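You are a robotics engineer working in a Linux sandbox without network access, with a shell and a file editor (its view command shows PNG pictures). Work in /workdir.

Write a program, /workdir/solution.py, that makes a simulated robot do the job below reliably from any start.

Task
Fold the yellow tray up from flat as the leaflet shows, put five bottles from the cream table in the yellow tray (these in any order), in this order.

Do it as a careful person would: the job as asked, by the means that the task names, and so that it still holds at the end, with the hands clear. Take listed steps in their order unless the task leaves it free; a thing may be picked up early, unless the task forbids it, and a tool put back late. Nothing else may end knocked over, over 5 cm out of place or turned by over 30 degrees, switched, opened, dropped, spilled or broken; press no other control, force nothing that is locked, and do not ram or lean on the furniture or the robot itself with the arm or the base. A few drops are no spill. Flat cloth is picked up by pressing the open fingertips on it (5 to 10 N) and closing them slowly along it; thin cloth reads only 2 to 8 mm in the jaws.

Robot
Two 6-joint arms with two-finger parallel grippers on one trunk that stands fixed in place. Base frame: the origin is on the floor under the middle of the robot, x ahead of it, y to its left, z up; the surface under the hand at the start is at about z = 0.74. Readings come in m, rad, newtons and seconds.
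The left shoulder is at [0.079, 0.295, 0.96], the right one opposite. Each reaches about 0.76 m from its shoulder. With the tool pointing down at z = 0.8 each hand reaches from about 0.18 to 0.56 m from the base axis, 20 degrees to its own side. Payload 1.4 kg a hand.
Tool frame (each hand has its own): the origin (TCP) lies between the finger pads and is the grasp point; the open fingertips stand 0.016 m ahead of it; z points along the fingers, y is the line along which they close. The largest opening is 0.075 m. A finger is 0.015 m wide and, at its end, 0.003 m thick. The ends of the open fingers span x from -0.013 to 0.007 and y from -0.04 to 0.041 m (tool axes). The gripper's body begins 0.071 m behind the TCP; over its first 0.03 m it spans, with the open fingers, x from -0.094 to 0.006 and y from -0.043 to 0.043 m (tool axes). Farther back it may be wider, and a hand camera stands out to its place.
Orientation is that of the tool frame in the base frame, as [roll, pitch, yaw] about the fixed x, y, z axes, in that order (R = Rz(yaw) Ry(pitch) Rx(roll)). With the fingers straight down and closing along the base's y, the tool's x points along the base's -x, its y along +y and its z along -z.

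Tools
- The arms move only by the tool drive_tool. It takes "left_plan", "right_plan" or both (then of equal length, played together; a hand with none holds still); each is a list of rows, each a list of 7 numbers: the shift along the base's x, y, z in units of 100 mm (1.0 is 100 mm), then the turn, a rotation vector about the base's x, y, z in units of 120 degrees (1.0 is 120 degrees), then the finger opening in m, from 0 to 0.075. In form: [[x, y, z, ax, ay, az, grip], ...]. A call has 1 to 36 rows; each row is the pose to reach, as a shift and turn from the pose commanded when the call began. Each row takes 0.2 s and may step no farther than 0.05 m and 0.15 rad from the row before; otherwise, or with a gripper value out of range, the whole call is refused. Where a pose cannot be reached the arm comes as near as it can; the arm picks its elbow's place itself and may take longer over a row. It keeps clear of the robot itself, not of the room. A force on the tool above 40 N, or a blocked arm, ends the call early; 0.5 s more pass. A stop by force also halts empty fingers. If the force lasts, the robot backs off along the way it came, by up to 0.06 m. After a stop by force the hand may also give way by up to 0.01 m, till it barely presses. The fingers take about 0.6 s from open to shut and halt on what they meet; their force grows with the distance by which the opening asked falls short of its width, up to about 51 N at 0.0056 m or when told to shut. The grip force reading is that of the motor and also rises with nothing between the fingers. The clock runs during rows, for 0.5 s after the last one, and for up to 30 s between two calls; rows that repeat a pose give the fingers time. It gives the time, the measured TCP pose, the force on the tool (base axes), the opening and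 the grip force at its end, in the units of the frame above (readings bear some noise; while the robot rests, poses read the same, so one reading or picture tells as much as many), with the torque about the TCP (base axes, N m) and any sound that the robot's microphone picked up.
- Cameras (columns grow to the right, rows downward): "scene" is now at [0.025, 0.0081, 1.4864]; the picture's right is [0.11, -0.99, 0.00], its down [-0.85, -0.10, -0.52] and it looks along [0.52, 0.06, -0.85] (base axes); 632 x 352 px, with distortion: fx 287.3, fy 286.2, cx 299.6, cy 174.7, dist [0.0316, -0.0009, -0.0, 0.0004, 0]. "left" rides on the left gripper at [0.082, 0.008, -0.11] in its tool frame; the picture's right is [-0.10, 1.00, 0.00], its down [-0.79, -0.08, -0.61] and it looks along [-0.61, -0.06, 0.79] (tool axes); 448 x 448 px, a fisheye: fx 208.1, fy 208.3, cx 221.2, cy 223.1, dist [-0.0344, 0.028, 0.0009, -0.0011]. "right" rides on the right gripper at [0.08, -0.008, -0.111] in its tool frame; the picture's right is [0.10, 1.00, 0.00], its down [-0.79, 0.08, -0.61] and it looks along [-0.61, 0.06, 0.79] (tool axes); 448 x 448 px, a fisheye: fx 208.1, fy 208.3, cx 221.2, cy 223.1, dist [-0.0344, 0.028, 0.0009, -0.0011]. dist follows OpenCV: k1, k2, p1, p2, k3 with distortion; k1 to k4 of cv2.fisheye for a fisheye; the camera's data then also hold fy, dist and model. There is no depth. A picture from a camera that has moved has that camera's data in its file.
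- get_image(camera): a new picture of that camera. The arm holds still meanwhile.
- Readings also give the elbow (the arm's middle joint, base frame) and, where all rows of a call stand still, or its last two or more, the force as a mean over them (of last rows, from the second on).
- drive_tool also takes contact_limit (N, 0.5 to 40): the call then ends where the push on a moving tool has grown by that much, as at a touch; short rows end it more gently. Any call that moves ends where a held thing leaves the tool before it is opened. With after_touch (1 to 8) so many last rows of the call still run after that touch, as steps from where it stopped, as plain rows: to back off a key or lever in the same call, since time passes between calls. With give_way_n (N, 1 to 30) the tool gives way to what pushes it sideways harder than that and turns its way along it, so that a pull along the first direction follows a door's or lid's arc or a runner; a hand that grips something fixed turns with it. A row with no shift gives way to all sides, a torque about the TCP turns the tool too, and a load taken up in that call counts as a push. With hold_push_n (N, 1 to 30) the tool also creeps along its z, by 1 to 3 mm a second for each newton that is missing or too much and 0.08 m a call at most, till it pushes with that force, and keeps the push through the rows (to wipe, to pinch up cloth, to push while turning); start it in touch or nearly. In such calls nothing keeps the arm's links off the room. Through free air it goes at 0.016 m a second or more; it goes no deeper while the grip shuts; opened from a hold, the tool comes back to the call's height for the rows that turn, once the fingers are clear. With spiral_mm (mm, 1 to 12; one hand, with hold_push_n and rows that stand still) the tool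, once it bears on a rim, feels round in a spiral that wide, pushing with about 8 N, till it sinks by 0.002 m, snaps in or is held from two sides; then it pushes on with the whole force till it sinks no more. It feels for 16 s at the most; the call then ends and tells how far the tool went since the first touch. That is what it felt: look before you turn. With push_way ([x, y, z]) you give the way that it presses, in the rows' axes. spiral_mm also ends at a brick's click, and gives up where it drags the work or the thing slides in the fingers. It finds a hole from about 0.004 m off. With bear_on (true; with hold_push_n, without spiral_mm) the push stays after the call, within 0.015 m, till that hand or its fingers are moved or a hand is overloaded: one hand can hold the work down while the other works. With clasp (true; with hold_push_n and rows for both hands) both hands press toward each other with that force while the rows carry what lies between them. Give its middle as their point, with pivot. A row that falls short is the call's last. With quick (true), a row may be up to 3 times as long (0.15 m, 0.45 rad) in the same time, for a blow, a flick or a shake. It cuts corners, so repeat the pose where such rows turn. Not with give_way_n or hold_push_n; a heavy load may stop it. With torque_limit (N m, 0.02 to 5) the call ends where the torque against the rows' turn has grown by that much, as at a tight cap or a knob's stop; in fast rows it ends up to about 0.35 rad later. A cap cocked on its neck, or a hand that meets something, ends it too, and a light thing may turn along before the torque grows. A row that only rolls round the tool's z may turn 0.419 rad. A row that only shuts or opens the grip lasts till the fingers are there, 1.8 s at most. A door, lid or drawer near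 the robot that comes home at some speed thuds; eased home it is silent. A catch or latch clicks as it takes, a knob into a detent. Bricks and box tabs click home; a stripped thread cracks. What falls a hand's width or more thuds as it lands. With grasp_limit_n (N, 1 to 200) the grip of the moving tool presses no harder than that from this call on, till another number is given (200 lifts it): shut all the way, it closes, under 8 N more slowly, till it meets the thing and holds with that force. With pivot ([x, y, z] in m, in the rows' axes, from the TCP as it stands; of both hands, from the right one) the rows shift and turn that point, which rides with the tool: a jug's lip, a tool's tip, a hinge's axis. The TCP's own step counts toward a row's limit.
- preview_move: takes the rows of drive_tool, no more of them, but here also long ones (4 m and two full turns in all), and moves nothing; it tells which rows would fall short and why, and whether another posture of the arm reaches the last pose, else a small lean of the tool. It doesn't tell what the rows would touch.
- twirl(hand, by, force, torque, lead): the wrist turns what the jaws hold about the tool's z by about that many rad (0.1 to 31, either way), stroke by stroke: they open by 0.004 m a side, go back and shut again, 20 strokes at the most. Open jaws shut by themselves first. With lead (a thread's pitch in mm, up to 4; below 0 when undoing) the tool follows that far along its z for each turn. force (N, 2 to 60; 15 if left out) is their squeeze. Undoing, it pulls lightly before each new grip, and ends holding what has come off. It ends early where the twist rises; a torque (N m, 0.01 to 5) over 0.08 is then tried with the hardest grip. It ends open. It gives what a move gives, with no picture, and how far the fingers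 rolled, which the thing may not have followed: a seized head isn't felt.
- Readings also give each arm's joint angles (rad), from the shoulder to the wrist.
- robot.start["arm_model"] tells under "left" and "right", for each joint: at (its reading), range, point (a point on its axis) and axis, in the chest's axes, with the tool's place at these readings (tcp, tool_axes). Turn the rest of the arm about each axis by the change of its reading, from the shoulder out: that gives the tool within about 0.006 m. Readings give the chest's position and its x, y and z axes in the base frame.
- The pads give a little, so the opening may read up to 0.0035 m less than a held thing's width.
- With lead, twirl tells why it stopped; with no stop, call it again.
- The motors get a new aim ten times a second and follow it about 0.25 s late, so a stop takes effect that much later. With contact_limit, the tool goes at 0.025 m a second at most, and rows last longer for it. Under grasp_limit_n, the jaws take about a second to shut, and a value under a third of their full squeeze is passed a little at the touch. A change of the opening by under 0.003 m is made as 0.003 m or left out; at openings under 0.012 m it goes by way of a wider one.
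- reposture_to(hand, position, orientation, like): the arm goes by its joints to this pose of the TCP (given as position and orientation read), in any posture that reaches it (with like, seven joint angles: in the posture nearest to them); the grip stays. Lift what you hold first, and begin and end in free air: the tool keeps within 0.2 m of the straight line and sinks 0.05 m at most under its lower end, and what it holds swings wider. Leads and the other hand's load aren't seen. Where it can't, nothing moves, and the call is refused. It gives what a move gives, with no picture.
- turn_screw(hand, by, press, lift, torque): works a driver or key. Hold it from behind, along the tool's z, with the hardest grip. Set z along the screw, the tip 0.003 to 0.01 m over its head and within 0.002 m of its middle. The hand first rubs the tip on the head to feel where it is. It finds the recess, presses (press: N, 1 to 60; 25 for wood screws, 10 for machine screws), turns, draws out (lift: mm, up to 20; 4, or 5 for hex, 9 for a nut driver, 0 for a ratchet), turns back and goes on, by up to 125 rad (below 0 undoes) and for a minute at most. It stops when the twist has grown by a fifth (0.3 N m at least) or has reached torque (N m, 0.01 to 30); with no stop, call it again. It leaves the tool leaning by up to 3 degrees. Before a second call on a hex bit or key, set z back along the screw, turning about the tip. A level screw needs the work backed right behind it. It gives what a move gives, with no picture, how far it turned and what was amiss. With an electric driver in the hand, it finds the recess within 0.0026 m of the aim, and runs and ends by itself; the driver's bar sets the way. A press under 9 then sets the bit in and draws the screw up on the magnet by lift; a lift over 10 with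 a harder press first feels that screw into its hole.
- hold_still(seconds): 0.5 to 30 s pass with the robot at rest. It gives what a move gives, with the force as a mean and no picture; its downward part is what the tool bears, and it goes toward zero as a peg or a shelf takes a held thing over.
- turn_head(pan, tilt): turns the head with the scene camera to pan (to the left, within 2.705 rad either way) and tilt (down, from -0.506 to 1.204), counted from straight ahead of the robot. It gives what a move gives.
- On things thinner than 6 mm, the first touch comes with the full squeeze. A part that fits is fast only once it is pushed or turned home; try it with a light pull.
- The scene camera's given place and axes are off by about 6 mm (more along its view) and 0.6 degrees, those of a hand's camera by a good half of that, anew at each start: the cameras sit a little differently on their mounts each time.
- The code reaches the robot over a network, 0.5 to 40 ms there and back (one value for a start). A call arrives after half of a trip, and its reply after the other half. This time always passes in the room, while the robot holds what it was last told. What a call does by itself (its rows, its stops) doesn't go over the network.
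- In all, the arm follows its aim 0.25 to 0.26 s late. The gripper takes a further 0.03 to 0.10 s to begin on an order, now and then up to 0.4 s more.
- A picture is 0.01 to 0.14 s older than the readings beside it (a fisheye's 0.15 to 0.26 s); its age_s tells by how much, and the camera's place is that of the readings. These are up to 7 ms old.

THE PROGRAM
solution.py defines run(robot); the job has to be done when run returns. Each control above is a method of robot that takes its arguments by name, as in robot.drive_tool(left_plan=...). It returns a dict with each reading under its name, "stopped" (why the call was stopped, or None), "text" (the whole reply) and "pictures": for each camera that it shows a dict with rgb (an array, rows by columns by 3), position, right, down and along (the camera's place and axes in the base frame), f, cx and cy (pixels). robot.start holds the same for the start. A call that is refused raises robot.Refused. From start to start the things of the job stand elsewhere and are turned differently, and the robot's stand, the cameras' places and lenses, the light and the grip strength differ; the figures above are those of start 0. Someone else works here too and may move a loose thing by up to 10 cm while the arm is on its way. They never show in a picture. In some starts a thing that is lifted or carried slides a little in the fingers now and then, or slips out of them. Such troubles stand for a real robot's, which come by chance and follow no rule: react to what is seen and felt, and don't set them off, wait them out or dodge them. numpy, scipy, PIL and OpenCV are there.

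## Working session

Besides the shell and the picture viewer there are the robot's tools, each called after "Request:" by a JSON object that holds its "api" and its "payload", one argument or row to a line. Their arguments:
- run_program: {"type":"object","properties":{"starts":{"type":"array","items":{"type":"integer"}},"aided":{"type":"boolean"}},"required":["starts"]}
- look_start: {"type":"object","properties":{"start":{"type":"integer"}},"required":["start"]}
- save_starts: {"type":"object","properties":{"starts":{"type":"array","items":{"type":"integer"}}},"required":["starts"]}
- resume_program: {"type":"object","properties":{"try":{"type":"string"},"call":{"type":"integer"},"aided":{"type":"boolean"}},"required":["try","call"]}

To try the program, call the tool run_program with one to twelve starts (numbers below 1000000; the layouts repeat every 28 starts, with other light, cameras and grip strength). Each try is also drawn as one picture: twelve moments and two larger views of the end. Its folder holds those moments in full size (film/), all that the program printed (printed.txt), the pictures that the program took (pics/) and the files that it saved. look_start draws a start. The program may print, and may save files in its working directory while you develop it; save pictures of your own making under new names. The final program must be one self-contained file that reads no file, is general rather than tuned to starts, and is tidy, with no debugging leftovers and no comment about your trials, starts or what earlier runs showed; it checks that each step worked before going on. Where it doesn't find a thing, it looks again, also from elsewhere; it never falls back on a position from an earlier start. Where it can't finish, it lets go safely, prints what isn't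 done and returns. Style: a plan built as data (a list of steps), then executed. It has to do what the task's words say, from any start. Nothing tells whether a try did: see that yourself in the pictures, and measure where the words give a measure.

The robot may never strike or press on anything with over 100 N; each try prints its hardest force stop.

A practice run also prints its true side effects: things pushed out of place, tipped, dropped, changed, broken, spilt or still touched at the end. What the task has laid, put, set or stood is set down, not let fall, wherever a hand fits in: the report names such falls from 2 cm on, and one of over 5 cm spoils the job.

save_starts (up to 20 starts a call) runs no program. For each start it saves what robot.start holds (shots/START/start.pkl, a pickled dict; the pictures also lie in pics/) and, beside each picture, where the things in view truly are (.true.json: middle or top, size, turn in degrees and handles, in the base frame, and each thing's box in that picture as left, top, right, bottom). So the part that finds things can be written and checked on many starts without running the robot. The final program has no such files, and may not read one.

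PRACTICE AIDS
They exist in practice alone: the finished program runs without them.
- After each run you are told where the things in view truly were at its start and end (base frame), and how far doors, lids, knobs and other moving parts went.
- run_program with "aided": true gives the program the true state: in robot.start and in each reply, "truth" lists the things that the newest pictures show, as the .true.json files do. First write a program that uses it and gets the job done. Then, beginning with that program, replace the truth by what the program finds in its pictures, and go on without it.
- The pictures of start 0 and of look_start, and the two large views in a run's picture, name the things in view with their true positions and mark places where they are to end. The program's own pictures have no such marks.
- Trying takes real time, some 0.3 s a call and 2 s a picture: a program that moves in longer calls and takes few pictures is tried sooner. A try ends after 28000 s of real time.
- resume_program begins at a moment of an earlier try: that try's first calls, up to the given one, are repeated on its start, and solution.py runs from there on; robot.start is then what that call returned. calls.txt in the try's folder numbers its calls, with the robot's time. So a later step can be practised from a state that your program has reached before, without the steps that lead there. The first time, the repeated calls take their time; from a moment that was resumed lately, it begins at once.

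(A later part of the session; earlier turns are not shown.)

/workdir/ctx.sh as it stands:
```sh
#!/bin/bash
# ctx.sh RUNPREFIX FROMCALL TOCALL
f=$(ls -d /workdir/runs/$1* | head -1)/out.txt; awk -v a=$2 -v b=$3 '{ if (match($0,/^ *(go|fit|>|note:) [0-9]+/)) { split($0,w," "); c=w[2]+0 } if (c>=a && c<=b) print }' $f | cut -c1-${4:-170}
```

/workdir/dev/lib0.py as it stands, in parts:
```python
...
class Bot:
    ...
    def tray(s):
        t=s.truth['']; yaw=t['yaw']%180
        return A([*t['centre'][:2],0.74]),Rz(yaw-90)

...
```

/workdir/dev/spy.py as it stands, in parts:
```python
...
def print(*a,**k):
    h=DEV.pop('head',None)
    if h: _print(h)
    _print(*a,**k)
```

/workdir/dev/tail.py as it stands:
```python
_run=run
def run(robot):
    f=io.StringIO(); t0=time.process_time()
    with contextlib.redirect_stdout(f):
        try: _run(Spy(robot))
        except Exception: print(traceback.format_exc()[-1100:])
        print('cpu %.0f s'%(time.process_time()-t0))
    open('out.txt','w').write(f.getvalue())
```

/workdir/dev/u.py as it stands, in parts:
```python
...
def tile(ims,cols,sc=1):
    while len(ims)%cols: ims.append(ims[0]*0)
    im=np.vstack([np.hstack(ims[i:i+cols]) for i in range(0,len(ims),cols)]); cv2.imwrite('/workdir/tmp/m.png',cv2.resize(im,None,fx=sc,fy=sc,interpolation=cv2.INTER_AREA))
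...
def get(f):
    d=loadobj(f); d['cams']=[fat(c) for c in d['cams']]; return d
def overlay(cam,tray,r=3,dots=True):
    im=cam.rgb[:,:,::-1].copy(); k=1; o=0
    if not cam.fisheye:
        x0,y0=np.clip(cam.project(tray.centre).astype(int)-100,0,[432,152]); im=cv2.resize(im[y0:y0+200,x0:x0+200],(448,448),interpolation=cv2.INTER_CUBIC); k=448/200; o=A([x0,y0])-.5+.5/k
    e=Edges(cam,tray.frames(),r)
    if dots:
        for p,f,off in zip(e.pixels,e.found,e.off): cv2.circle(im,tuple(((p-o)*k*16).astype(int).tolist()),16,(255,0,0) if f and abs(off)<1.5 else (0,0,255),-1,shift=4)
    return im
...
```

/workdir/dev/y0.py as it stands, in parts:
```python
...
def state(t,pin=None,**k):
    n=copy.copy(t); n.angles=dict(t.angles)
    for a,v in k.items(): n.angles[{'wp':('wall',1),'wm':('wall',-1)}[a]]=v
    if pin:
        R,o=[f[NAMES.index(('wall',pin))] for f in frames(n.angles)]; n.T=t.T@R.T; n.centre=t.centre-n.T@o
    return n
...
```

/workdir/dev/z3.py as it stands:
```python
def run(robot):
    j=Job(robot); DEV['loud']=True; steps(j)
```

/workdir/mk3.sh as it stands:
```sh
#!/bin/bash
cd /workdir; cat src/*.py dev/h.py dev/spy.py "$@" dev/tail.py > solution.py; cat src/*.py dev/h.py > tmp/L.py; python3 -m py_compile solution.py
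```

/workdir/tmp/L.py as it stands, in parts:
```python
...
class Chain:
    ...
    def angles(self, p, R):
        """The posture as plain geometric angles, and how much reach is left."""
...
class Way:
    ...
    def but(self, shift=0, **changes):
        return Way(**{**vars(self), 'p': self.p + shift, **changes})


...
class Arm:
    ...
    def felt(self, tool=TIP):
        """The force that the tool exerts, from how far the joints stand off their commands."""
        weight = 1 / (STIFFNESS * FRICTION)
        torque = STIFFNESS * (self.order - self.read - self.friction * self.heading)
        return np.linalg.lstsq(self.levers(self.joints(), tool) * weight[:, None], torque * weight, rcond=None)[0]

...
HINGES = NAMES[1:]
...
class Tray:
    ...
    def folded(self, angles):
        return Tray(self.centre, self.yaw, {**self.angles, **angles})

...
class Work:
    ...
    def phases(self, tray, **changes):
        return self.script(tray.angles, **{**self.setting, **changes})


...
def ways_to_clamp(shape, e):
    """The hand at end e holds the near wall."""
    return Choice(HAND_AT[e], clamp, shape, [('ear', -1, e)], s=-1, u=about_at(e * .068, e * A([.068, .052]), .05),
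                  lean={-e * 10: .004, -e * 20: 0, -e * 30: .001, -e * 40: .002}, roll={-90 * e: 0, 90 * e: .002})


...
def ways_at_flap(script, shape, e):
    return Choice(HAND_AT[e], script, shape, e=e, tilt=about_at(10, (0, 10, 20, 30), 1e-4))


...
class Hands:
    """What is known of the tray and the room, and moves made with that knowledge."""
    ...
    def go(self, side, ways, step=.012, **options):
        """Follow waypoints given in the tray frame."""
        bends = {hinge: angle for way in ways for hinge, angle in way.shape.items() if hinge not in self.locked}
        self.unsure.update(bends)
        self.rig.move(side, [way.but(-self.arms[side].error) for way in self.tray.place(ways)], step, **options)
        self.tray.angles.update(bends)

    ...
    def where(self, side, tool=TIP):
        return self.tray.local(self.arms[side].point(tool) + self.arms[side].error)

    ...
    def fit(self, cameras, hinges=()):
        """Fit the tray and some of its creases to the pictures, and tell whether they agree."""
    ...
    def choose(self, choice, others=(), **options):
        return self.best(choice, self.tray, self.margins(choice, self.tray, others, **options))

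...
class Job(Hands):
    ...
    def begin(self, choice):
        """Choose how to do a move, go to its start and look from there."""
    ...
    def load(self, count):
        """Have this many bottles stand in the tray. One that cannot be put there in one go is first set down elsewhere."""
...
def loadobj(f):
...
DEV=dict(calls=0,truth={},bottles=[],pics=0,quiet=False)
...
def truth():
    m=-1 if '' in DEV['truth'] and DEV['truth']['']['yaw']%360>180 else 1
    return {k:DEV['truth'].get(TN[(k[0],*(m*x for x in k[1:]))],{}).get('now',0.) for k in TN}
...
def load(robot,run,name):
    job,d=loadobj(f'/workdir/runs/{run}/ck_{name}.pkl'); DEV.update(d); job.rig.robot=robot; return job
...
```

```bash
cd /workdir; ./ctx.sh 081_start4 135 184 170| grep  "fit"; python3 - <<'E'
exec(open('dev/u.py').read())
d=get('runs/081_start4/x_198.pkl'); print(d['tray'].angles,d['tray'].centre,d['tray'].yaw,d['all']['']['centre'],d['all']['']['yaw'])
tile([overlay(c,d['tray'].folded(d['truth'])) for c in d['cams']],2)
E
ls runs/081_start4/pics | sed -n '1,200p' | tr '\n' ' ' | grep -o "19[0-9]_[a-z]*.png" | tr '\n' ' '
```

```text
  fit 135 OK [[135, 121], [76, 71]] moved [ 2.9 -0.1] 0.6 w+=41 e++=38 | 0 37
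  fit 137 OK [[86, 80]] moved [ 2.1 -0. ] -0.2  | w+=42
  fit 144 OK [[83, 78], [73, 67]] moved [-0.8  1.6] 0.1 w+=79 e++=13 | 81 12
  fit 146 OK [[55, 49]] moved [-2.3  1.7] -0.7  | 
  fit 150 OK [[94, 86], [75, 71]] moved [ 3.5 -1.8] 0.6 e++=89 | 88
  fit 153 OK [[110, 81]] moved [-4.8 -1. ] -0.6  | 
  fit 157 OK [[113, 85], [41, 36]] moved [ 2.8 -0.8] 0.5 e-+=87 | 87
  fit 163 OK [[160, 155], [165, 156], [159, 142]] moved [18.9 -0. ] 0.5 w-=48 | 50
{('wall', 1): np.float64(79.20655873264245), ('ear', 1, 1): np.float64(88.77419953958507), ('ear', 1, -1): 91, ('wall', -1): 90, ('ear', -1, 1): np.float64(87.41784672409644), ('ear', -1, -1): 0.0, ('outer', 1): 0.0, ('top', 1): 0.0, ('inner', 1): 0.0, ('outer', -1): 0.0, ('top', -1): 0.0, ('inner', -1): 0.0} [0.4336 0.0734 0.74  ] 6.173186906214751 [0.434, 0.081, 0.741] -83.0
192_scene.png 193_left.png 194_right.png 196_right.png 
```

View /workdir/tmp/m.png

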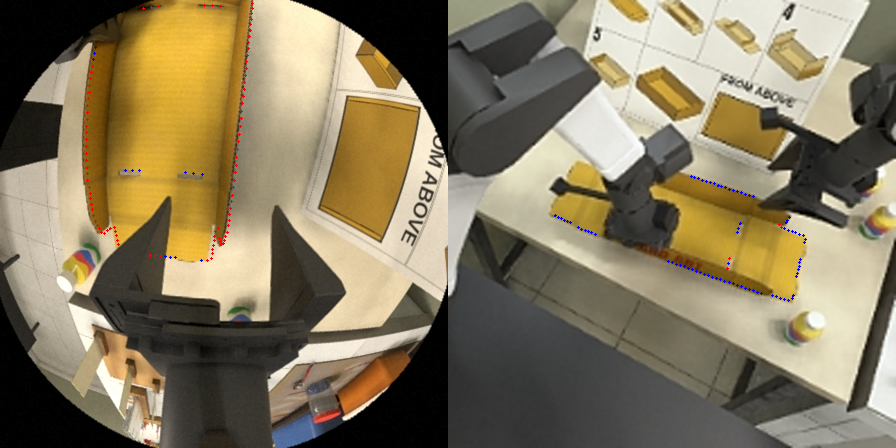

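```bash
cd /workdir; sed -n '188,198p' runs/081_start4/calls.txt | tr '\n' ';'; ls runs/081_start4/pics/*.png | xargs -n1 basename | awk -F_ '$1>=80 && $1<=200' | tr '\n' ' ' | cut -c1-600; cat runs/081_start4/pics/*194_right.json 2>/dev/null | head -c 300
```

```text
188 589.3 s drive_tool;189 593.4 s drive_tool;190 599.8 s drive_tool;191 599.8 s get_image;192 599.9 s get_image;193 607.5 s drive_tool;194 607.5 s get_image;195 611.8 s drive_tool;196 616.1 s drive_tool;197 616.1 s get_image;198 616.2 s get_image;085_left.png 086_scene.png 091_scene.png 092_left.png 093_right.png 096_left.png 104_left.png 117_scene.png 118_left.png 119_right.png 122_right.png 126_scene.png 127_left.png 129_left.png 131_left.png 133_left.png 135_left.png 137_left.png 138_scene.png 140_left.png 146_left.png 147_scene.png 149_left.png 155_left.png 156_scene.png 158_left.png 164_left.png 165_scene.png 167_left.png 174_left.png 175_scene.png 177_left.png 180_left.png 181_scene.png 184_left.png 187_left.png 188_scene.png 192_scene.png 193_left.png 194_right.png 196_right.png 
{"position": [0.1669, -0.2593, 1.0924], "right": [-0.079, 0.9966, 0.0228], "down": [0.4187, 0.0124, 0.908], "along": [0.9046, 0.0813, -0.4183], "f": 208.1, "cx": 221.2, "cy": 223.1, "fy": 208.3, "dist": [-0.0344, 0.028, 0.0009, -0.0011], "model": "fisheye", "age_s": 0.219}
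```

```bash
cd /workdir; cat > dev/bench.py <<'E'
exec(open('/workdir/dev/u.py').read())
import multiprocessing as mp
def nm(k): return k[0][0]+''.join('+' if v>0 else '-' for v in k[1:])
def one(f):
    d=get(f)
    if not d.get('hinges'): return None
    j=Hands.__new__(Hands); j.tray=d['tray']; j.unsure=set(); j.locked=set(); prior=dict(j.tray.angles); t=time.time()
    ok=j.fit(d['cams'],d['hinges']); hs=[h for h in HINGES if h in d['hinges']]
    return f.split('runs/')[1],ok,len(d['cams']),[(h,prior[h],j.tray.angles[h],d['truth'][h]) for h in hs],time.time()-t
if __name__=='__main__':
    fs=sorted(f for p in sys.argv[1:] for f in glob.glob(f'/workdir/runs/{p}/x_*.pkl'))
    with mp.Pool(2) as P: R=[r for r in P.map(one,fs,4) if r]
    bad=0
    for f,ok,n,rows,t in R:
        w=[f'{nm(h)} {p:.0f}>{e:.0f} ({tr:.0f})' for h,p,e,tr in rows if abs(e-tr)>(7 if h[0] in('wall','ear','outer') else 20)]
        if w or not ok: bad+=1; print(f,n,'' if ok else 'FAIL',', '.join(w))
    print(bad,'of',len(R),'mean t %.2f'%np.mean([r[-1] for r in R]))
E
./mk3.sh dev/z3.py; time OMP_NUM_THREADS=1 python3 dev/bench.py '081_*'
```

```text
081_start0/x_081.pkl 2  e-- 34>2 (36)
081_start0/x_113.pkl 2  w+ 21>18 (0)
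081_start0/x_121.pkl 2  w+ 32>31 (19)
081_start0/x_167.pkl 3  e-+ 88>24 (88)
081_start0/x_177.pkl 2  e-+ 91>-4 (126)
081_start0/x_183.pkl 3  w- 53>87 (54), e-+ -4>3 (91), e-- 31>-1 (35)
081_start0/x_199.pkl 3  w- 53>87 (54)
081_start1/x_114.pkl 2  w+ 30>29 (-0)
081_start1/x_122.pkl 2  w+ 47>45 (-0)
081_start1/x_166.pkl 2  e+- 91>76 (87)
081_start1/x_172.pkl 3  e-+ 87>29 (87)
081_start1/x_198.pkl 3  e-+ 92>31 (91)
081_start1/x_208.pkl 2  e-+ 91>-2 (125)
081_start1/x_214.pkl 3  w- 53>74 (54), e-+ -2>3 (94)
081_start1/x_224.pkl 2  e-+ 91>-1 (129)
081_start1/x_230.pkl 3  w- 53>73 (54), e-+ -1>3 (95)
081_start1/x_346.pkl 3  e++ 85>58 (84), w- 53>75 (58), e-+ 96>56 (93), e-- 84>43 (87)
081_start1/x_356.pkl 2  e++ 91>51 (87)
081_start1/x_362.pkl 3  e++ 51>55 (87), w- 53>79 (57), e-+ 56>58 (94), e-- 43>47 (86)
081_start1/x_372.pkl 2  e++ 91>50 (87)
081_start1/x_378.pkl 3  e++ 50>57 (87), w- 53>86 (56), e-+ 58>60 (94), e-- 47>49 (86)
081_start1/x_388.pkl 2  e++ 91>43 (86)
081_start1/x_397.pkl 3  e++ 43>56 (86), w- 53>88 (57), e-+ 60>61 (95), e-- 49>50 (87)
081_start1/x_409.pkl 3  w- 53>84 (57)
081_start1/x_433.pkl 3  e++ 80>64 (88), w- 53>83 (54), e-+ 61>52 (96), e-- 50>38 (86)
081_start1/x_445.pkl 3  w- 53>83 (54)
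081_start14/x_066.pkl 2  w- 47>85 (49), e-+ 34>-1 (38)
081_start14/x_100.pkl 2  w+ 12>11 (-0)
081_start14/x_108.pkl 2  w+ 18>16 (-0)
081_start14/x_116.pkl 2  w+ 21>20 (-0)
081_start14/x_124.pkl 2  w+ 24>23 (-0)
081_start14/x_132.pkl 2  w+ 24>23 (-0)
081_start14/x_140.pkl 2  w+ 27>26 (-0)
081_start14/x_146.pkl 3  w- 53>77 (51), e-+ -1>3 (37)
081_start2/x_059.pkl 2  e-- 34>24 (37)
081_start2/x_097.pkl 2  w+ 18>16 (-0)
081_start2/x_105.pkl 2  w+ 30>27 (16)
081_start2/x_306.pkl 3  e+- 87>80 (88), e-- 84>78 (88)
081_start2/x_352.pkl 3  o- 90>96 (14), t- 78>78 (56), i- 101>101 (65)
081_start2/x_358.pkl 3  o- 96>98 (14), t- 78>78 (56), i- 101>101 (65)
081_start25/x_058.pkl 2  w- 41>41 (0)
081_start25/x_112.pkl 2  w+ 24>23 (0)
081_start25/x_120.pkl 2  w+ 38>37 (0)
081_start25/x_128.pkl 2  w+ 44>43 (0)
081_start25/x_159.pkl 3  w- 53>81 (54), e-+ 83>-1 (87)
081_start25/x_171.pkl 3  w- 53>84 (54)
081_start25/x_185.pkl 3  w- 84>83 (54), e-+ -1>-1 (87)
081_start25/x_201.pkl 3  w- 53>83 (54)
081_start4/x_119.pkl 2  w+ 21>19 (0)
081_start4/x_127.pkl 2  w+ 32>33 (0)
081_start4/x_135.pkl 2  w+ 41>41 (0)
081_start4/x_204.pkl 3  e-+ 87>33 (87)
081_start4/x_327.pkl 3  e-- 87>32 (87)
081_start4/x_350.pkl 3  e-- 83>31 (87)
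081_start4/x_373.pkl 3  e-- 83>30 (87)
081_start5/x_138.pkl 2  w+ 24>21 (0)
081_start5/x_146.pkl 2  w+ 35>33 (21)
081_start5/x_154.pkl 2  w+ 44>44 (36)
081_start5/x_286.pkl 3  e-- 86>18 (86)
081_start5/x_292.pkl 3  e-- 18>18 (86)
081_start5/x_298.pkl 3  e-- 18>18 (86)
081_start5/x_304.pkl 3  e-- 18>18 (86)
081_start6/x_103.pkl 2  w+ 21>19 (1)
081_start6/x_111.pkl 2  w+ 32>31 (20)
081_start6/x_119.pkl 2  w+ 41>40 (32)
081_start6/x_294.pkl 2  o- 90>63 (52)
081_start6/x_315.pkl 3  e+- 87>78 (88), e-- 85>79 (87)
081_start6/x_339.pkl 3  e+- 78>78 (88), e-- 79>79 (87)
081_start6/x_362.pkl 3  e+- 78>80 (88), e-- 79>78 (87)
081_start6/x_372.pkl 2  e-- 91>63 (90)
081_start6/x_378.pkl 3  e+- 80>81 (88), e-- 63>38 (90)
081_start7/x_098.pkl 2  w+ 24>22 (0)
081_start7/x_106.pkl 2  w+ 38>38 (0)
081_start7/x_305.pkl 3  e-- 86>80 (88)
081_start7/x_322.pkl 3  e+- 80>79 (87), e-- 80>76 (87)
081_start7/x_368.pkl 3  e-- 88>83 (90), o- 90>93 (21), t- 78>78 (51), i- 101>101 (61)
081_start8/x_100.pkl 2  w+ 12>10 (-0)
081_start8/x_146.pkl 3  e-- 38>29 (36)
081_start8/x_212.pkl 3  e-- 29>18 (36)
081_start8/x_278.pkl 3  e-- 18>10 (33)
081_start9/x_114.pkl 2  w+ 27>25 (-0)
081_start9/x_122.pkl 2  w+ 41>41 (-0)
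82 of 286 mean t 0.88
real	2m41.740s
user	4m32.898s
sys	0m24.288s
```

```bash
cd /workdir; ./ctx.sh 081_start6 284 312 130 | grep -v "^  fit.*| *$"; echo ======; grep -n "" runs/081_start7/out.txt | cut -d: -f2- | sed -n '/## 11 /,$p' | cut -c1-130 | sed -n '24,62p' | grep -v "^  fit.*| *$"; for s in 0 9 14 25; do echo == $s; sed -n '/## 11 /,/CHECK/p' runs/081_start$s/out.txt | grep -B8 -m1 click | cut -c1-100; done
```

```text
   go 284 lag [ 3.   1.5 10.3] f [ 1.   1.1 -4.9] w 0.0086 t-=69 i-=111
   go 285 lag [ 3.1  1.6 10.6] f [ 1.   1.1 -5.1] w 0.0086 
   go 286 lag [ 3.8  0.6 10.6] f [ 0.3  0.7 -2.4] w 0.0086 
   go 287 lag [ 2.5  1.8 10.8] f [ 0.5  0.6 -2.7] w 0.0088 
   go 288 lag [ 3.4  1.2 10.8] f [ 0.4  0.7 -2.6] w 0.0086 
   go 289 lag [ 2.5  1.1 10.8] f [ 0.5  0.8 -2.8] w 0.0083 
   go 290 lag [1.4 0.9 2.9] f [ 0.5  0.4 -2.7] w 0.0 e+-=88 e--=87 o-=52 t-=56 i-=65
   go 291 lag [-2.   0.7  0.5] f [  0.4  -0.  -20.4] w 0.0 t-=54 i-=69
   go 292 lag [-1.5 -2.1 -6.1] f [-0.3 -0.3  2.8] w 0.0299 i-=65
  fit 294 OK [[117, 98], [68, 61]] moved [-2.2 -7.3] 0.0 o-=63 t-=60 i-=78 | 52 54 65
 > 294 right roll_end {'tilt': 20} m8
   go 297 lag [-0.6 -2.7  7.4] f [ 1.3  2.6 -3.4] w 0.0268 e+-=93 t-=58
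   go 298 lag [ 2.1 -2.3  9.7] f [ 1.6  3.6 -4.8] w 0.0268 e+-=115 o-=61 i-=61
   go 299 lag [ 3.9  6.6 10.2] f [ 1.8  3.8 -6.3] w 0.0343 e+-=126 o-=65
   go 300 lag [ 4.6  8.8 10.5] f [ 1.7  3.4 -7.2] w 0.0413 t+=93 e+-=129 o-=68 t-=56 i-=64
   go 301 lag [ 5.5  8.2 11.8] f [ 2.   3.7 -9.1] w 0.0481 t-=54 i-=66
   go 302 lag [ 5.7  9.1 13.7] f [  2.5   4.4 -11.5] w 0.0551 e+-=130 o-=72 i-=64
   go 303 lag [7.5 7.4 2.1] f [  1.8   3.7 -11.2] w 0.058 e--=89 o-=75
   go 304 lag [6.9 8.6 5.5] f [  1.6   3.5 -12.5] w 0.0577 
   go 305 lag [6.4 9.4 7.3] f [  1.6   3.5 -14.2] w 0.0577 e+-=132
   go 306 lag [ 6.9 10.9  8.6] f [  1.4   3.  -14.7] w 0.0546 o-=76
   go 307 lag [ 6.7 11.   9.8] f [  1.2   2.6 -15.2] w 0.0546 
   go 308 lag [ 6.8 12.  10.5] f [  1.2   2.3 -16.3] w 0.0515 
!! TROUBLE 11 call 308 the right hand met too much resistance | w+=90 e++=90 e+-=87 w-=90 e-+=90 e--=85 o+=90 t+=90 i+=90 o-=90 t-
======
   go 253 lag [2.8 7.3 3.3] f [ 0.3  0.6 -1.7] w 0.0564 t-=72
   go 254 lag [1.8 6.3 4.2] f [ 0.  -0.2 -1.5] w 0.0564 t-=80
   go 255 lag [2.1 5.8 3.8] f [-0.1 -0.5 -2.6] w 0.0566 t-=89
   go 256 lag [1.7 3.8 0.4] f [-0.6 -1.1 -1.7] w 0.0566 t-=100 i-=14
   go 257 lag [2.1 4.1 5. ] f [-0.8 -1.5 -2.1] w 0.049 i-=19
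   go 258 lag [0.4 4.1 5.9] f [-0.7 -1.6 -3.2] w 0.0384 i-=30
   go 259 lag [-2.3 -1.2 -1.5] f [-0.7 -1.6 -2.7] w 0.023 t-=97 i-=59
   go 260 lag [0.7 1.  1.7] f [ 0.   0.1 -0.9] w 0.0353 i-=48
   go 261 lag [2.4 0.2 1.8] f [-0.   0.4 -1.7] w 0.0085 t-=68 i-=112
   go 262 lag [ 1.9 -0.1  1.7] f [ 0.1  0.4 -1.9] w 0.0085 t-=70 i-=110
   go 263 lag [1.6 0.3 2. ] f [ 0.   0.3 -1.5] w 0.0084 
   go 264 lag [1.6 0.3 2. ] f [ 0.   0.3 -1.5] w 0.0084 
   go 265 lag [2.2 0.4 2.4] f [-0.1  0.3 -1.2] w 0.0084 
   go 266 lag [1.6 0.3 1.6] f [-0.1  0.2 -1. ] w 0.0088 
   go 267 lag [-0.7  0.7  2.9] f [ 0.5  0.3 -1.7] w 0.0 i-=108
   go 268 lag [-4.3 -1.   2.3] f [  0.8   0.2 -21.5] w 0.0 
   go 269 lag [-2.7 -2.4 -2.2] f [ 0.2 -0.1  1.5] w 0.0302 
  fit 271 OK [[99, 91], [23, 23]] moved [ 2.4 -2.1] 0.3 o-=89 t-=78 i-=101 | 90 70 108
 > 271 right latch {'tilt': 10} m8
   go 274 lag [-1.2 -0.7  0.1] f [ 0.2 -0.   0.2] w 0.0335 
   go 275 lag [-1.9  0.1 -4.2] f [ 0.2 -0.5  1.6] w 0.0084 i-=110
   go 276 lag [-2.8  0.2 -5. ] f [ 0.3 -0.5  1.7] w 0.009 
   go 277 lag [-2.5  0.5 -4.1] f [ 0.3 -0.5  1.5] w 0.0084 
   go 278 lag [-2.2  0.3 -4.1] f [ 0.2 -0.5  1.5] w 0.0088 
   go 279 lag [-2.2  0.3 -4.1] f [ 0.2 -0.5  1.5] w 0.0085 
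   go 280 lag [-2.   0.6 -3.3] f [ 0.2 -0.5  1.3] w 0.0088 
   go 281 lag [-2.1  0.9 -0.1] f [ 0.4 -0.1 -0.6] w 0.0 i-=109
   go 282 lag [-2.6  1.1 -0.4] f [  0.3  -0.1 -20.9] w 0.0 
   go 283 lag [-3.2 -0.7 -2.2] f [ 0.5 -0.2  0.5] w 0.0302 
  fit 285 OK [[72, 64], [32, 30]] moved [-0.3 -1. ] -0.2 o-=90 t-=78 i-=101 | 90 70 108
 > 285 right latch {'tilt': 10} m8
   go 288 lag [-2.8  1.   0.9] f [ 0.4 -0.3  0.6] w 0.034 
   go 289 lag [-1.6  1.2 -3.1] f [ 0.2 -0.4  0.5] w 0.0085 i-=111
   go 290 lag [-1.6  1.3 -3.1] f [ 0.3 -0.4  0.5] w 0.0085 
   go 291 lag [-1.7  1.3 -3. ] f [ 0.2 -0.6  1.5] w 0.0085 
   go 292 lag [-2.3  1.9 -2.9] f [ 0.3 -0.7  1.6] w 0.0088 
   go 293 lag [-1.7  1.4 -3. ] f [ 0.2 -0.6  1.6] w 0.0085 
== 0
   go 315 lag [2.3 2.4 0.6] f [ 0.  -1.7 -3.7] w 0.0378 i-=43
   go 316 lag [ 0.2 -0.9 -3.2] f [-0.1 -1.5 -3.9] w 0.0253 o-=89 i-=60
   go 317 lag [1.4 2.1 3.4] f [ 0.6  0.3 -2.6] w 0.0343 i-=50
   go 318 lag [3.3 2.1 4.5] f [ 1.   0.6 -4.2] w 0.0086 t-=74 i-=106
   go 319 lag [4.6 2.2 3.5] f [ 0.4  0.3 -2.6] w 0.0086 t-=79 i-=102
   go 320 lag [4.6 2.1 3.5] f [ 0.4  0.3 -2.6] w 0.0086 
   go 321 lag [4.  2.3 3.2] f [ 0.4  0.3 -2.5] w 0.0119 i-=99
   go 322 lag [4.5 1.5 3.2] f [ 0.3  0.4 -2.4] w 0.0088 
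   note: 323 ['heard: click, click']
== 9
   go 301 lag [0.1 0.4 4. ] f [ 0.3  0.3 -1.9] w 0.0322 i-=46
   go 302 lag [2.2 1.  5.7] f [ 0.4  0.3 -3.3] w 0.0085 t-=70 i-=110
   go 303 lag [1.5 2.5 4.4] f [ 0.2 -0.  -1.8] w 0.0085 t-=76 i-=104
   go 304 lag [3.  1.5 4.8] f [ 0.1  0.1 -2. ] w 0.0085 
   go 305 lag [2.2 0.9 3.5] f [-0.1 -0.  -0.7] w 0.0085 
   go 306 lag [2.3 0.8 3.5] f [-0.1  0.  -0.7] w 0.0085 
   go 307 lag [1.2 2.1 2.8] f [-0.1 -0.2  0.1] w 0.0085 t-=78 i-=102
   go 308 lag [ 1.1 -0.5  0.4] f [ 0.   0.2 -1.1] w 0.0 i-=100
   note: 309 ['heard: click, click']
== 14
   go 390 lag [0.2 1.3 0.6] f [ 0.2 -0.1 -0.3] w 0.0339 
   go 391 lag [-0.1 -0.  -4.9] f [-0.5 -0.3  1. ] w 0.0084 i-=111
   go 392 lag [-0.7 -0.1 -4.2] f [-1.1 -0.6  2.4] w 0.0088 t-=74 i-=106
   go 393 lag [-1.2 -0.5 -4.8] f [-1.1 -0.6  2.7] w 0.0088 
   go 394 lag [-1.4 -0.2 -4.9] f [-1.1 -0.6  2.8] w 0.0086 t-=76 i-=104
   go 395 lag [-1.2 -0.5 -4.8] f [-1.1 -0.6  2.7] w 0.0086 
   go 396 lag [-1.4 -0.2 -4.9] f [-1.1 -0.6  2.8] w 0.0092 
   go 397 lag [ 1.2 -0.   1.5] f [ 0.1  0.1 -0.3] w 0.0 i-=101
   note: 398 ['heard: click, click']
== 25
   go 352 lag [0.4 0.5 2.7] f [ 0.4  0.3 -1.2] w 0.0345 
   go 353 lag [ 1.6  0.2 -3.1] f [-0.5 -0.1  0.3] w 0.0087 i-=111
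   go 354 lag [ 1.3  0.3 -3. ] f [-1.4 -0.6  2.4] w 0.0087 
   go 355 lag [ 1.3 -0.4 -3.4] f [-1.4 -0.6  2.7] w 0.0085 
   go 356 lag [ 0.4  1.3 -3. ] f [-1.1 -0.6  2.1] w 0.009 t-=76 i-=105
   go 357 lag [ 1.3 -0.4 -3.4] f [-1.5 -0.6  2.8] w 0.0085 
   go 358 lag [ 0.5  0.4 -3.2] f [-1.2 -0.6  2.3] w 0.0129 i-=102
   go 359 lag [0.  0.3 2.6] f [ 0.2  0.1 -0.4] w 0.0 
   note: 360 ['heard: click, click']
```

```bash
cd /workdir; cat dev/x_roll.py | head -20; cat > dev/x_l.py <<'E'
def at(robot,run,ck,x,stage,holdside):
    j=load(robot,run,ck); d=loadobj(f'/workdir/runs/{run}/x_{x}.pkl'); j.rig.arms.update(d['arms']); j.tray=d['tray']; j.room=d['room']; j.stage=stage; DEV['calls']=int(x); DEV['truth'].update(d['all'])
    j.hold=j.choose(ways_to_clamp(j.tray.angles,1 if holdside=='left' else -1)); return j
def S(j,tag,side,e):
    t=truth(); r=j.rig.reply; a=j.arms[side]
    print('%-8s o %.1f t %.1f sum %.1f w %.1f gf %.0f z %.1f u %.1f f %s clicks %d'%(tag,t['outer',e],t['top',e],t['top',e]+t['inner',e],a.width*1000,r[side+'_gripper_force'],j.where(side)[2]*1000,j.where(side)[1]*1000,np.round(a.felt()@j.tray.T),j.rig.clicks))
E
cat > dev/zr.py <<'E'
def run(robot):
    j=at(robot,'081_start7','10','271',-1,'left'); DEV['loud']=False; side,e='right',-1
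    w=j.begin(ways_at_flap(latch,j.tray.angles,e)); P=w.phases(j.tray); low=P['squeeze'][-1]
    j.go(side,P['straddle']); S(j,'straddle',side,e)
    for ask in (.0088,.0094,.0100,.0106,.0115):
        j.go(side,P['squeeze'],grasp_limit_n=200); S(j,'squeeze',side,e)
        for k in range(3):
            j.go(side,[low.but(grip=ask,rows=1)]); S(j,'ask%.1f'%(ask*1000),side,e)
        if truth()['top',e]>73: break
E
./mk3.sh dev/x_l.py dev/zr.py; sed -n 270,272p runs/081_start7/calls.txt
```

```text
def st(j,tag,side='left'):
    t=truth(); e=1 if side=='left' else -1; arm=j.arms[side]
    print('%-10s c%d w %.1f o %.1f t %.1f i %.1f sum %.1f'%(tag,DEV['calls'],arm.width*1000,t['outer',e],t['top',e],t['inner',e],t['top',e]+t['inner',e]),'at',mm(j.where(side)),'f',np.round(arm.felt()@j.tray.T,1),'gf',j.rig.reply[side+'_gripper_force'],'CLICK' if j.rig.clicks else '')
270 645.8 s get_image
271 645.9 s get_image
272 648.1 s drive_tool
```

Request:
{"api": "resume_program", "payload": {
  "try": "081_start7",
  "call": 271,
  "aided": true
}}

```text
start 7: the program ran to its end; ended at 688 s after 19 calls; force stops 0; side effects: stall tray is still touched; stall tray front is still touched; picture: runs/082_start7/film.png
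truly, at the start (base frame, m): yellow tray middle [0.378, 0.149, 0.741], turned -103.0 degrees; bottle middle [0.374, -0.162, 0.778], turned 169.0 degrees; yellow tray inside top [0.382, 0.149, 0.743], turned -103.0 degrees; bottle middle [0.544, -0.067, 0.778], turned -69.0 degrees; bottle middle [0.419, 0.444, 0.778], turned 20.0 degrees; bottle middle [0.315, 0.437, 0.778], turned -71.0 degrees; bottle middle [0.505, 0.414, 0.778], turned 124.0 degrees; yellow tray left front ear middle [0.319, 0.307, 0.741], turned to 0.0 degrees (shut 90.0, open 0.0); yellow tray right front ear middle [0.258, 0.032, 0.741], turned to 0.0 degrees (shut 90.0, open 0.0); yellow tray left outer wall middle [0.408, 0.284, 0.741], turned to 0.0 degrees (shut 90.0, open 0.0); yellow tray left wall top middle [0.414, 0.31, 0.741], turned to 0.0 degrees (shut 90.0, open 0.0); yellow tray right outer wall middle [0.348, 0.015, 0.741], turned to 0.0 degrees (shut 90.0, open 0.0); yellow tray right wall top middle [0.342, -0.011, 0.741], turned to 0.0 degrees (shut 90.0, open 0.0); yellow tray front wall middle [0.287, 0.17, 0.741], turned to 0.0 degrees (shut 90.0, open 0.0); yellow tray left inner wall middle [0.42, 0.337, 0.741], turned to 0.0 degrees (shut 90.0, open 0.0); yellow tray right inner wall middle [0.336, -0.038, 0.741], turned to 0.0 degrees (shut 90.0, open 0.0)
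truly, at the end (base frame, m): yellow tray middle [0.368, 0.121, 0.741], turned -96.0 degrees; bottle middle [0.5, 0.437, 0.778], turned 101.0 degrees; yellow tray inside top [0.372, 0.121, 0.743], turned -96.0 degrees; bottle middle [0.544, -0.067, 0.778], turned -69.0 degrees; bottle middle [0.419, 0.444, 0.778], turned 20.0 degrees; bottle middle [0.315, 0.437, 0.778], turned -71.0 degrees; bottle middle [0.374, -0.162, 0.778], turned 169.0 degrees; yellow tray right inner wall middle [0.358, 0.015, 0.768], turned to 104.9 degrees (shut 90.0, open 0.0); yellow tray right outer wall middle [0.357, 0.008, 0.766], turned to 89.7 degrees (shut 90.0, open 0.0); yellow tray right wall top middle [0.357, 0.012, 0.791], turned to 74.0 degrees (shut 90.0, open 0.0); yellow tray right front ear middle [0.32, 0.015, 0.763], turned to 89.6 degrees (shut 90.0, open 0.0); yellow tray right back ear middle [0.397, 0.008, 0.766], turned to 89.6 degrees (shut 90.0, open 0.0); yellow tray left front ear middle [0.342, 0.235, 0.763], turned to 89.6 degrees (shut 90.0, open 0.0); yellow tray front wall middle [0.3, 0.128, 0.766], turned to 91.6 degrees (shut 90.0, open 0.0); yellow tray left inner wall middle [0.379, 0.227, 0.766], turned to 85.7 degrees (shut 90.0, open 0.0); yellow tray left outer wall middle [0.38, 0.234, 0.766], turned to 89.4 degrees (shut 90.0, open 0.0)
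truly, parts that move: yellow tray left front ear turns from 90 (shut) to 0 (open) degrees: 0 at the start, 0 to 134.4 on the way, 89.6 at the end; yellow tray right front ear turns from 90 (shut) to 0 (open) degrees: 0 at the start, 0 to 126.9 on the way, 89.6 at the end; yellow tray left outer wall turns from 90 (shut) to 0 (open) degrees: 0 at the start, 0 to 91 on the way, 89.4 at the end; yellow tray left wall top turns from 90 (shut) to 0 (open) degrees: 0 at the start, 0 to 99.1 on the way, 93.4 at the end; yellow tray right outer wall turns from 90 (shut) to 0 (open) degrees: 0 at the start, 0 to 90.6 on the way, 89.7 at the end; yellow tray right wall top turns from 90 (shut) to 0 (open) degrees: 0 at the start, 0 to 100 on the way, 74 at the end; yellow tray front wall turns from 90 (shut) to 0 (open) degrees: 0 at the start, 0 to 91.6 on the way, 91.6 at the end; yellow tray left inner wall turns from 90 (shut) to 0 (open) degrees: 0 at the start, 0 to 106.9 on the way, 85.7 at the end
```

```bash
cd /workdir; cat runs/082_start7/out.txt | cut -c1-150
```

```text
 > 271 right latch {'tilt': 10} m8
straddle o 89.7 t 69.7 sum 177.9 w 33.5 gf 0 z 14.9 u -97.8 f [ 0. -0.  1.] clicks 1
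squeeze  o 90.0 t 69.5 sum 180.1 w 8.4 gf 50 z 11.5 u -110.0 f [ 0. -0.  1.] clicks 1
ask8.8   o 90.0 t 70.5 sum 180.1 w 8.8 gf 23 z 11.5 u -108.9 f [ 0. -0.  2.] clicks 1
ask8.8   o 90.0 t 70.4 sum 180.1 w 8.8 gf 22 z 11.5 u -109.4 f [ 0. -0.  2.] clicks 1
ask8.8   o 89.8 t 69.6 sum 178.3 w 12.7 gf 0 z 11.5 u -109.0 f [ 0. -0.  2.] clicks 1
squeeze  o 90.0 t 70.3 sum 180.1 w 8.8 gf 22 z 11.3 u -110.0 f [-0. -0.  3.] clicks 1
ask9.4   o 90.0 t 70.4 sum 180.1 w 9.0 gf 21 z 11.3 u -110.0 f [-0. -0.  3.] clicks 1
ask9.4   o 90.0 t 70.3 sum 180.0 w 9.0 gf 22 z 11.3 u -110.0 f [-0. -0.  3.] clicks 1
ask9.4   o 89.8 t 69.5 sum 178.3 w 10.1 gf 5 z 11.3 u -108.8 f [ 0. -1.  3.] clicks 1
squeeze  o 90.0 t 70.0 sum 180.2 w 8.4 gf 51 z 11.3 u -110.0 f [-0. -0.  2.] clicks 1
ask10.0  o 90.0 t 70.5 sum 180.1 w 9.1 gf 20 z 11.3 u -110.1 f [-0. -0.  2.] clicks 1
ask10.0  o 89.8 t 71.6 sum 179.2 w 9.8 gf 1 z 12.2 u -109.5 f [ 0. -1.  2.] clicks 1
ask10.0  o 89.8 t 71.8 sum 179.2 w 9.9 gf 2 z 12.2 u -109.5 f [ 0. -1.  2.] clicks 1
squeeze  o 89.9 t 72.2 sum 180.2 w 8.5 gf 50 z 12.2 u -109.9 f [ 0. -0.  2.] clicks 1
ask10.6  o 89.7 t 73.6 sum 178.8 w 10.5 gf 0 z 12.2 u -109.4 f [ 0. -1.  2.] clicks 1
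ask10.6  o 89.7 t 73.8 sum 178.8 w 10.5 gf 0 z 12.2 u -109.4 f [ 0. -1.  2.] clicks 1
ask10.6  o 89.7 t 74.0 sum 178.9 w 10.5 gf 0 z 12.2 u -109.4 f [ 0. -1.  2.] clicks 1
cpu 1 s
```

```bash
cd /workdir
cat > dev/zr.py <<'E'
def run(robot):
    j=at(robot,'081_start7','10','271',-1,'left'); DEV['loud']=False; side,e='right',-1
    w=j.begin(ways_at_flap(latch,j.tray.angles,e)); P=w.phases(j.tray); low=P['squeeze'][-1]
    j.go(side,P['straddle']); S(j,'straddle',side,e)
    for ask in (.0100,.0103,.0100,.0106,.0103):
        j.go(side,[low.but(rows=1),low.but(rows=6)],grasp_limit_n=200); S(j,'squeeze',side,e)
        j.go(side,[low.but(grip=ask,rows=1),low.but(grip=ask,rows=3)]); S(j,'ask%.1f'%(ask*1000),side,e)
        j.go(side,[low.but(grip=ask,rows=4)]); S(j,'ask%.1f'%(ask*1000),side,e)
        j.go(side,[low.but(grip=.02,rows=1),low.but(grip=.02,rows=2)]); S(j,'open',side,e)
        if truth()['top',e]>71: break
    j.go(side,P['above']); S(j,'above',side,e)
    miss=(P['above'][-1].p-j.where(side))*Y
    j.go(side,[w.but(miss) for w in P['press']]); S(j,'press',side,e)
E
./mk3.sh dev/x_l.py dev/zr.py
```

```text
(no output)
```

Request:
{"api": "resume_program", "payload": {
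  "try": "081_start7",
  "call": 271,
  "aided": true
}}

```text
start 7: the program ran to its end; ended at 664 s after 9 calls; force stops 0; side effects: stall tray is still touched; stall tray front is still touched; stall tray right roll is still touched; picture: runs/083_start7/film.png
truly, at the start (base frame, m): yellow tray middle [0.378, 0.149, 0.741], turned -103.0 degrees; bottle middle [0.374, -0.162, 0.778], turned 169.0 degrees; yellow tray inside top [0.382, 0.149, 0.743], turned -103.0 degrees; bottle middle [0.544, -0.067, 0.778], turned -69.0 degrees; bottle middle [0.419, 0.444, 0.778], turned 20.0 degrees; bottle middle [0.315, 0.437, 0.778], turned -71.0 degrees; bottle middle [0.505, 0.414, 0.778], turned 124.0 degrees; yellow tray left front ear middle [0.319, 0.307, 0.741], turned to 0.0 degrees (shut 90.0, open 0.0); yellow tray right front ear middle [0.258, 0.032, 0.741], turned to 0.0 degrees (shut 90.0, open 0.0); yellow tray left outer wall middle [0.408, 0.284, 0.741], turned to 0.0 degrees (shut 90.0, open 0.0); yellow tray left wall top middle [0.414, 0.31, 0.741], turned to 0.0 degrees (shut 90.0, open 0.0); yellow tray right outer wall middle [0.348, 0.015, 0.741], turned to 0.0 degrees (shut 90.0, open 0.0); yellow tray right wall top middle [0.342, -0.011, 0.741], turned to 0.0 degrees (shut 90.0, open 0.0); yellow tray front wall middle [0.287, 0.17, 0.741], turned to 0.0 degrees (shut 90.0, open 0.0); yellow tray left inner wall middle [0.42, 0.337, 0.741], turned to 0.0 degrees (shut 90.0, open 0.0); yellow tray right inner wall middle [0.336, -0.038, 0.741], turned to 0.0 degrees (shut 90.0, open 0.0)
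truly, at the end (base frame, m): yellow tray middle [0.368, 0.121, 0.741], turned -96.0 degrees; bottle middle [0.5, 0.437, 0.778], turned 101.0 degrees; yellow tray inside top [0.371, 0.121, 0.743], turned -96.0 degrees; bottle middle [0.544, -0.067, 0.778], turned -69.0 degrees; bottle middle [0.419, 0.444, 0.778], turned 20.0 degrees; bottle middle [0.315, 0.437, 0.778], turned -71.0 degrees; bottle middle [0.374, -0.162, 0.778], turned 169.0 degrees; yellow tray right wall top middle [0.356, 0.012, 0.789], turned to 94.8 degrees (shut 90.0, open 0.0); yellow tray right inner wall middle [0.357, 0.015, 0.765], turned to 85.7 degrees (shut 90.0, open 0.0); yellow tray right outer wall middle [0.356, 0.008, 0.766], turned to 89.7 degrees (shut 90.0, open 0.0); yellow tray right front ear middle [0.319, 0.016, 0.763], turned to 89.6 degrees (shut 90.0, open 0.0); yellow tray right back ear middle [0.395, 0.008, 0.765], turned to 89.6 degrees (shut 90.0, open 0.0); yellow tray front wall middle [0.3, 0.128, 0.766], turned to 91.6 degrees (shut 90.0, open 0.0); yellow tray left inner wall middle [0.378, 0.227, 0.766], turned to 85.7 degrees (shut 90.0, open 0.0); yellow tray left outer wall middle [0.379, 0.234, 0.766], turned to 89.4 degrees (shut 90.0, open 0.0); yellow tray left wall top middle [0.379, 0.231, 0.789], turned to 93.4 degrees (shut 90.0, open 0.0)
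truly, parts that move: yellow tray left front ear turns from 90 (shut) to 0 (open) degrees: 0 at the start, 0 to 0 on the way, 0 at the end; yellow tray right front ear turns from 90 (shut) to 0 (open) degrees: 0 at the start, 0 to 89.6 on the way, 89.6 at the end; yellow tray left outer wall turns from 90 (shut) to 0 (open) degrees: 0 at the start, 0 to 89.4 on the way, 89.4 at the end; yellow tray left wall top turns from 90 (shut) to 0 (open) degrees: 0 at the start, 0 to 93.4 on the way, 93.4 at the end; yellow tray right outer wall turns from 90 (shut) to 0 (open) degrees: 0 at the start, 0 to 90 on the way, 89.7 at the end; yellow tray right wall top turns from 90 (shut) to 0 (open) degrees: 0 at the start, 0 to 94.8 on the way, 94.8 at the end; yellow tray front wall turns from 90 (shut) to 0 (open) degrees: 0 at the start, 0 to 91.6 on the way, 91.6 at the end; yellow tray left inner wall turns from 90 (shut) to 0 (open) degrees: 0 at the start, 0 to 85.7 on the way, 85.7 at the end
```

```bash
cd /workdir; cat runs/083_start7/out.txt | cut -c1-150
```

```text
 > 271 right latch {'tilt': 10} m8
straddle o 89.7 t 69.7 sum 177.9 w 33.5 gf 0 z 14.0 u -98.6 f [ 0. -0.  1.] clicks 1
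squeeze  o 90.0 t 69.5 sum 180.1 w 8.4 gf 50 z 10.2 u -110.2 f [ 0. -0.  1.] clicks 1
ask10.0  o 89.8 t 72.3 sum 179.4 w 9.8 gf 1 z 10.3 u -109.6 f [ 0. -0.  1.] clicks 1
ask10.0  o 89.8 t 72.7 sum 179.5 w 9.8 gf 1 z 10.5 u -109.7 f [ 0. -0.  1.] clicks 1
open     o 89.7 t 73.7 sum 178.8 w 19.7 gf 0 z 11.3 u -109.4 f [ 0. -0.  0.] clicks 1
above    o 89.7 t 74.4 sum 178.9 w 0.0 gf 36 z 56.6 u -106.7 f [ 0.  0. -1.] clicks 1
   note: 280 ['heard: click, click']
press    o 89.7 t 94.8 sum 180.5 w 0.0 gf 36 z 47.2 u -107.6 f [  0.  -1. -18.] clicks 2
cpu 0 s
```

```bash
cd /workdir; ./ctx.sh 081_start8 66 152 150 | grep -v "   go \|fit.*| *$\|landed"; echo; ./ctx.sh 081_start14 60 175 150 | grep -v "   go \|fit.*| *$\|landed"; echo;  ./ctx.sh 081_start5 262 292 170 | grep -v "   go "
```

```text
  fit 68 OK [[140, 131], [86, 82]] moved [ 2.  -0.4] 0.2 w-=39 e--=38 | 40 37
  bottles [[0.62, 0.34], [0.42, -0.23], [0.65, -0.28], [0.46, 0.3], [0.51, 0.35]]
CHECKPOINT 1 call 74
## 2 crease the far wall t=197.8
  place (0.46 0.03 -4) -> (0.46 0.05 6) margin 8
 > 74 right clamp {'u': -0.068, 'lean': 20, 'roll': 90} m8
  fit 81 OK [[95, 92], [113, 109]] moved [14.6 -3.2] -2.3  | w-=86
 > 81 left flick {'tilt': 8} m8
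  fit 92 OK [[112, 101], [108, 92]] moved [ 3.5 -1.3] 0.5 w+=0 e++=14 | 1 15
 > 92 left stroke {'top': 30, 'tilt': 5} m8
  fit 100 OK [[132, 119], [107, 94]] moved [ 1.8 -0.6] 0.7 w+=10 e++=34 | -0 36
 > 100 left stroke {'top': 40, 'tilt': 5} m8
  fit 108 OK [[151, 132], [107, 93]] moved [0.4 0.6] 1.3 w+=17 e++=36 | 11 37
 > 108 left stroke {'top': 50, 'tilt': 0.0} m8
  fit 116 OK [[147, 134], [108, 93]] moved [3.3 0.1] 0.3 w+=23 e++=36 | 18 38
 > 116 left stroke {'top': 60, 'tilt': 0.0} m8
  fit 124 OK [[145, 135], [105, 91]] moved [2.8 1.6] 1.0 w+=29 e++=37 | 24 38
 > 124 left stroke {'top': 65, 'tilt': 0.0} m8
  fit 132 OK [[144, 135], [105, 92]] moved [1.8 1. ] 1.0 w+=31 e++=37 | 30 39
 > 132 left stroke {'top': 65, 'tilt': 0.0} m8
  fit 140 OK [[145, 132], [103, 91]] moved [3.6 0.3] 1.0 w+=32 e++=39 | 33 40
!! TROUBLE 2 call 140 the wall does not stay up | w+=32 e++=39 w-=90 e--=38 | w+=33 w-=87 e++=40 e--=36
  fit 146 OK [[180, 162], [141, 116], [147, 128]] moved [14.6  1.8] -0.1 w+=33 e++=40 w-=50 e--=29 | 40 52 36 33
  bottles [[0.42, -0.23], [0.62, 0.34], [0.65, -0.28], [0.45, 0.3], [0.51, 0.35]]
## 2 crease the far wall t=417.2
  place (0.48 0.05 6) -> (0.48 0.05 6) margin 8
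 > 146 right clamp {'u': -0.068, 'lean': 20, 'roll': 90} m8
  fit 148 OK [[140, 114]] moved [-5.8  3.9] -0.8  | w-=52
 > 150 left stroke {'top': 70, 'tilt': 0.0} m8

  fit 66 OK [[180, 125], [72, 68]] moved [-1.4  1. ] -0.3 w-=85 e-+=-1 | 49 38
  bottles [[0.54, -0.21], [0.5, 0.33], [0.7, -0.19], [0.58, 0.41], [0.66, 0.4]]
CHECKPOINT 1 call 72
## 2 crease the far wall t=192.6
  place (0.54 0.08 12) -> (0.48 0.07 6) margin 8
 > 72 right clamp {'u': -0.068, 'lean': 20, 'roll': 90} m8
  fit 79 OK [[99, 92], [114, 110]] moved [8.5 0.9] -0.4  | w-=87
 > 79 left flick {'tilt': 15} m8
  fit 92 OK [[107, 101], [110, 88]] moved [1.8 1.5] -0.2 w+=0 e++=13 | 1 14
 > 92 left stroke {'top': 30, 'tilt': 5} m8
  fit 100 OK [[121, 116], [111, 90]] moved [0.5 0.7] -0.2 w+=11 e++=36 | -0 36
 > 100 left stroke {'top': 40, 'tilt': 5} m8
  fit 108 OK [[152, 121], [112, 91]] moved [-0.4  1.6] 0.1 w+=16 e++=36 | -0 36
 > 108 left stroke {'top': 45, 'tilt': 5} m8
  fit 116 OK [[153, 121], [113, 92]] moved [ 0.2 -0.7] 0.0 w+=20 e++=36 | -0 37
 > 116 left stroke {'top': 50, 'tilt': 5} m8
  fit 124 OK [[152, 117], [112, 88]] moved [0.8 0.8] 0.2 w+=23 e++=36 | -0 37
 > 124 left stroke {'top': 50, 'tilt': 5} m8
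  fit 132 OK [[145, 119], [112, 88]] moved [1.4 0.4] 0.1 w+=23 e++=37 | -0 38
 > 132 left stroke {'top': 55, 'tilt': 5} m7
  fit 140 OK [[145, 118], [108, 88]] moved [1.6 0.6] 0.4 w+=26 e++=37 | -0 38
!! TROUBLE 2 call 140 the wall does not stay up | w+=26 e++=37 w-=90 e-+=-1 | w-=87 e++=38 e-+=37
  fit 146 OK [[176, 139], [177, 163], [191, 167]] moved [19.   2.2] -0.4 w+=28 e++=38 w-=77 e-+=3 | 28 38 51 37
  bottles [[0.54, -0.21], [0.7, -0.19], [0.5, 0.33], [0.58, 0.41], [0.66, 0.4]]
## 2 crease the far wall t=361.2
  place (0.51 0.07 6) -> (0.48 0.07 6) margin 8
 > 146 right clamp {'u': -0.068, 'lean': 20, 'roll': 90} m8
  fit 148 OK [[116, 61]] moved [-3.6  1.6] 0.1  | w+=28 w-=51
  fit 153 OK [[109, 87], [137, 123]] moved [10.3  1.9] -0.4  | w-=86
 > 153 left stroke {'top': 60, 'tilt': 5} m8
  fit 161 OK [[143, 118], [107, 87]] moved [-0.9 -1.2] 0.1 w+=27 e++=38 | 28 39
 > 161 left stroke {'top': 60, 'tilt': 5} m7
  fit 169 OK [[143, 119], [107, 86]] moved [2.8 1.3] 0.5 w+=29 e++=38 | 28 39
 > 169 left stroke {'top': 60, 'tilt': 5} m8

   note: 273 ['heard: click, click']
CHECKPOINT 10 call 274
## 11 roll the right end in and latch it t=703.0
  fit 280 OK [[134, 118], [130, 121], [89, 83]] moved [ 7.7 -6.3] -0.3  | w+=88
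  bottles [[0.46, -0.16], [0.62, -0.17], [0.61, 0.41], [0.34, 0.43], [0.36, -0.2], [0.38, 0.2]]
  place (0.43 0.15 -20) -> (0.43 0.15 -20) margin 5
 > 280 left carry {'goal': [0.134, -0.212, 0.0, 0.068], 'azimuth': -86, 'tilt': 30, 'heading': -45} m8 [0.376 0.202] 
!! TROUBLE 11 call 282 the bottle is no longer there | w+=90 e++=90 e+-=84 w-=90 e-+=90 e--=86 o+=90 t+=90 i+=90 o-=39 | w+=88 w-=90 e++=90 e-+=90 o+=89 t+=94 i+=85 e+-=8
  fit 286 OK [[138, 126], [133, 129], [98, 89]] moved [2.9 2.9] 0.2 e+-=80 e--=18 o-=36 | 86 86 36
  bottles [[0.34, 0.44], [0.46, -0.16], [0.36, -0.2], [0.62, 0.41], [0.62, -0.17], [0.38, 0.2]]
## 7 turn in the near right ear t=731.9
  place (0.43 0.15 -20) -> (0.43 0.15 -20) margin 5
 > 286 left carry {'goal': [-0.002, 0.204, 0.0, 0.068], 'azimuth': -88, 'tilt': 15, 'heading': 0.0} m8 [0.376 0.196] 
!! TROUBLE 7 call 288 the bottle is no longer there | w+=90 e++=90 e+-=80 w-=90 e-+=90 e--=18 o+=90 t+=90 i+=90 o-=36 | w+=88 w-=90 e++=90 e-+=90 o+=89 t+=94 i+=85 e+-=86
  fit 292 OK [[138, 127], [134, 129], [93, 84]] moved [0.  0.1] -0.0 e+-=82 e--=18 o-=36 | 86 86 36
  bottles [[0.34, 0.44], [0.36, -0.2], [0.46, -0.16], [0.62, 0.41], [0.62, -0.17], [0.38, 0.2]]
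## 7 turn in the near right ear t=748.4
  place (0.43 0.15 -20) -> (0.43 0.15 -20) margin 5
 > 292 left carry {'goal': [-0.002, 0.203, 0.0, 0.068], 'azimuth': -88, 'tilt': 15, 'heading': 0.0} m8 [0.376 0.195] 
!! TROUBLE 7 call 294 the bottle is no longer there | w+=90 e++=90 e+-=82 w-=90 e-+=90 e--=18 o+=90 t+=90 i+=90 o-=36 | w+=88 w-=90 e++=90 e-+=90 o+=89 t+=94 i+=85 e+-=86
```

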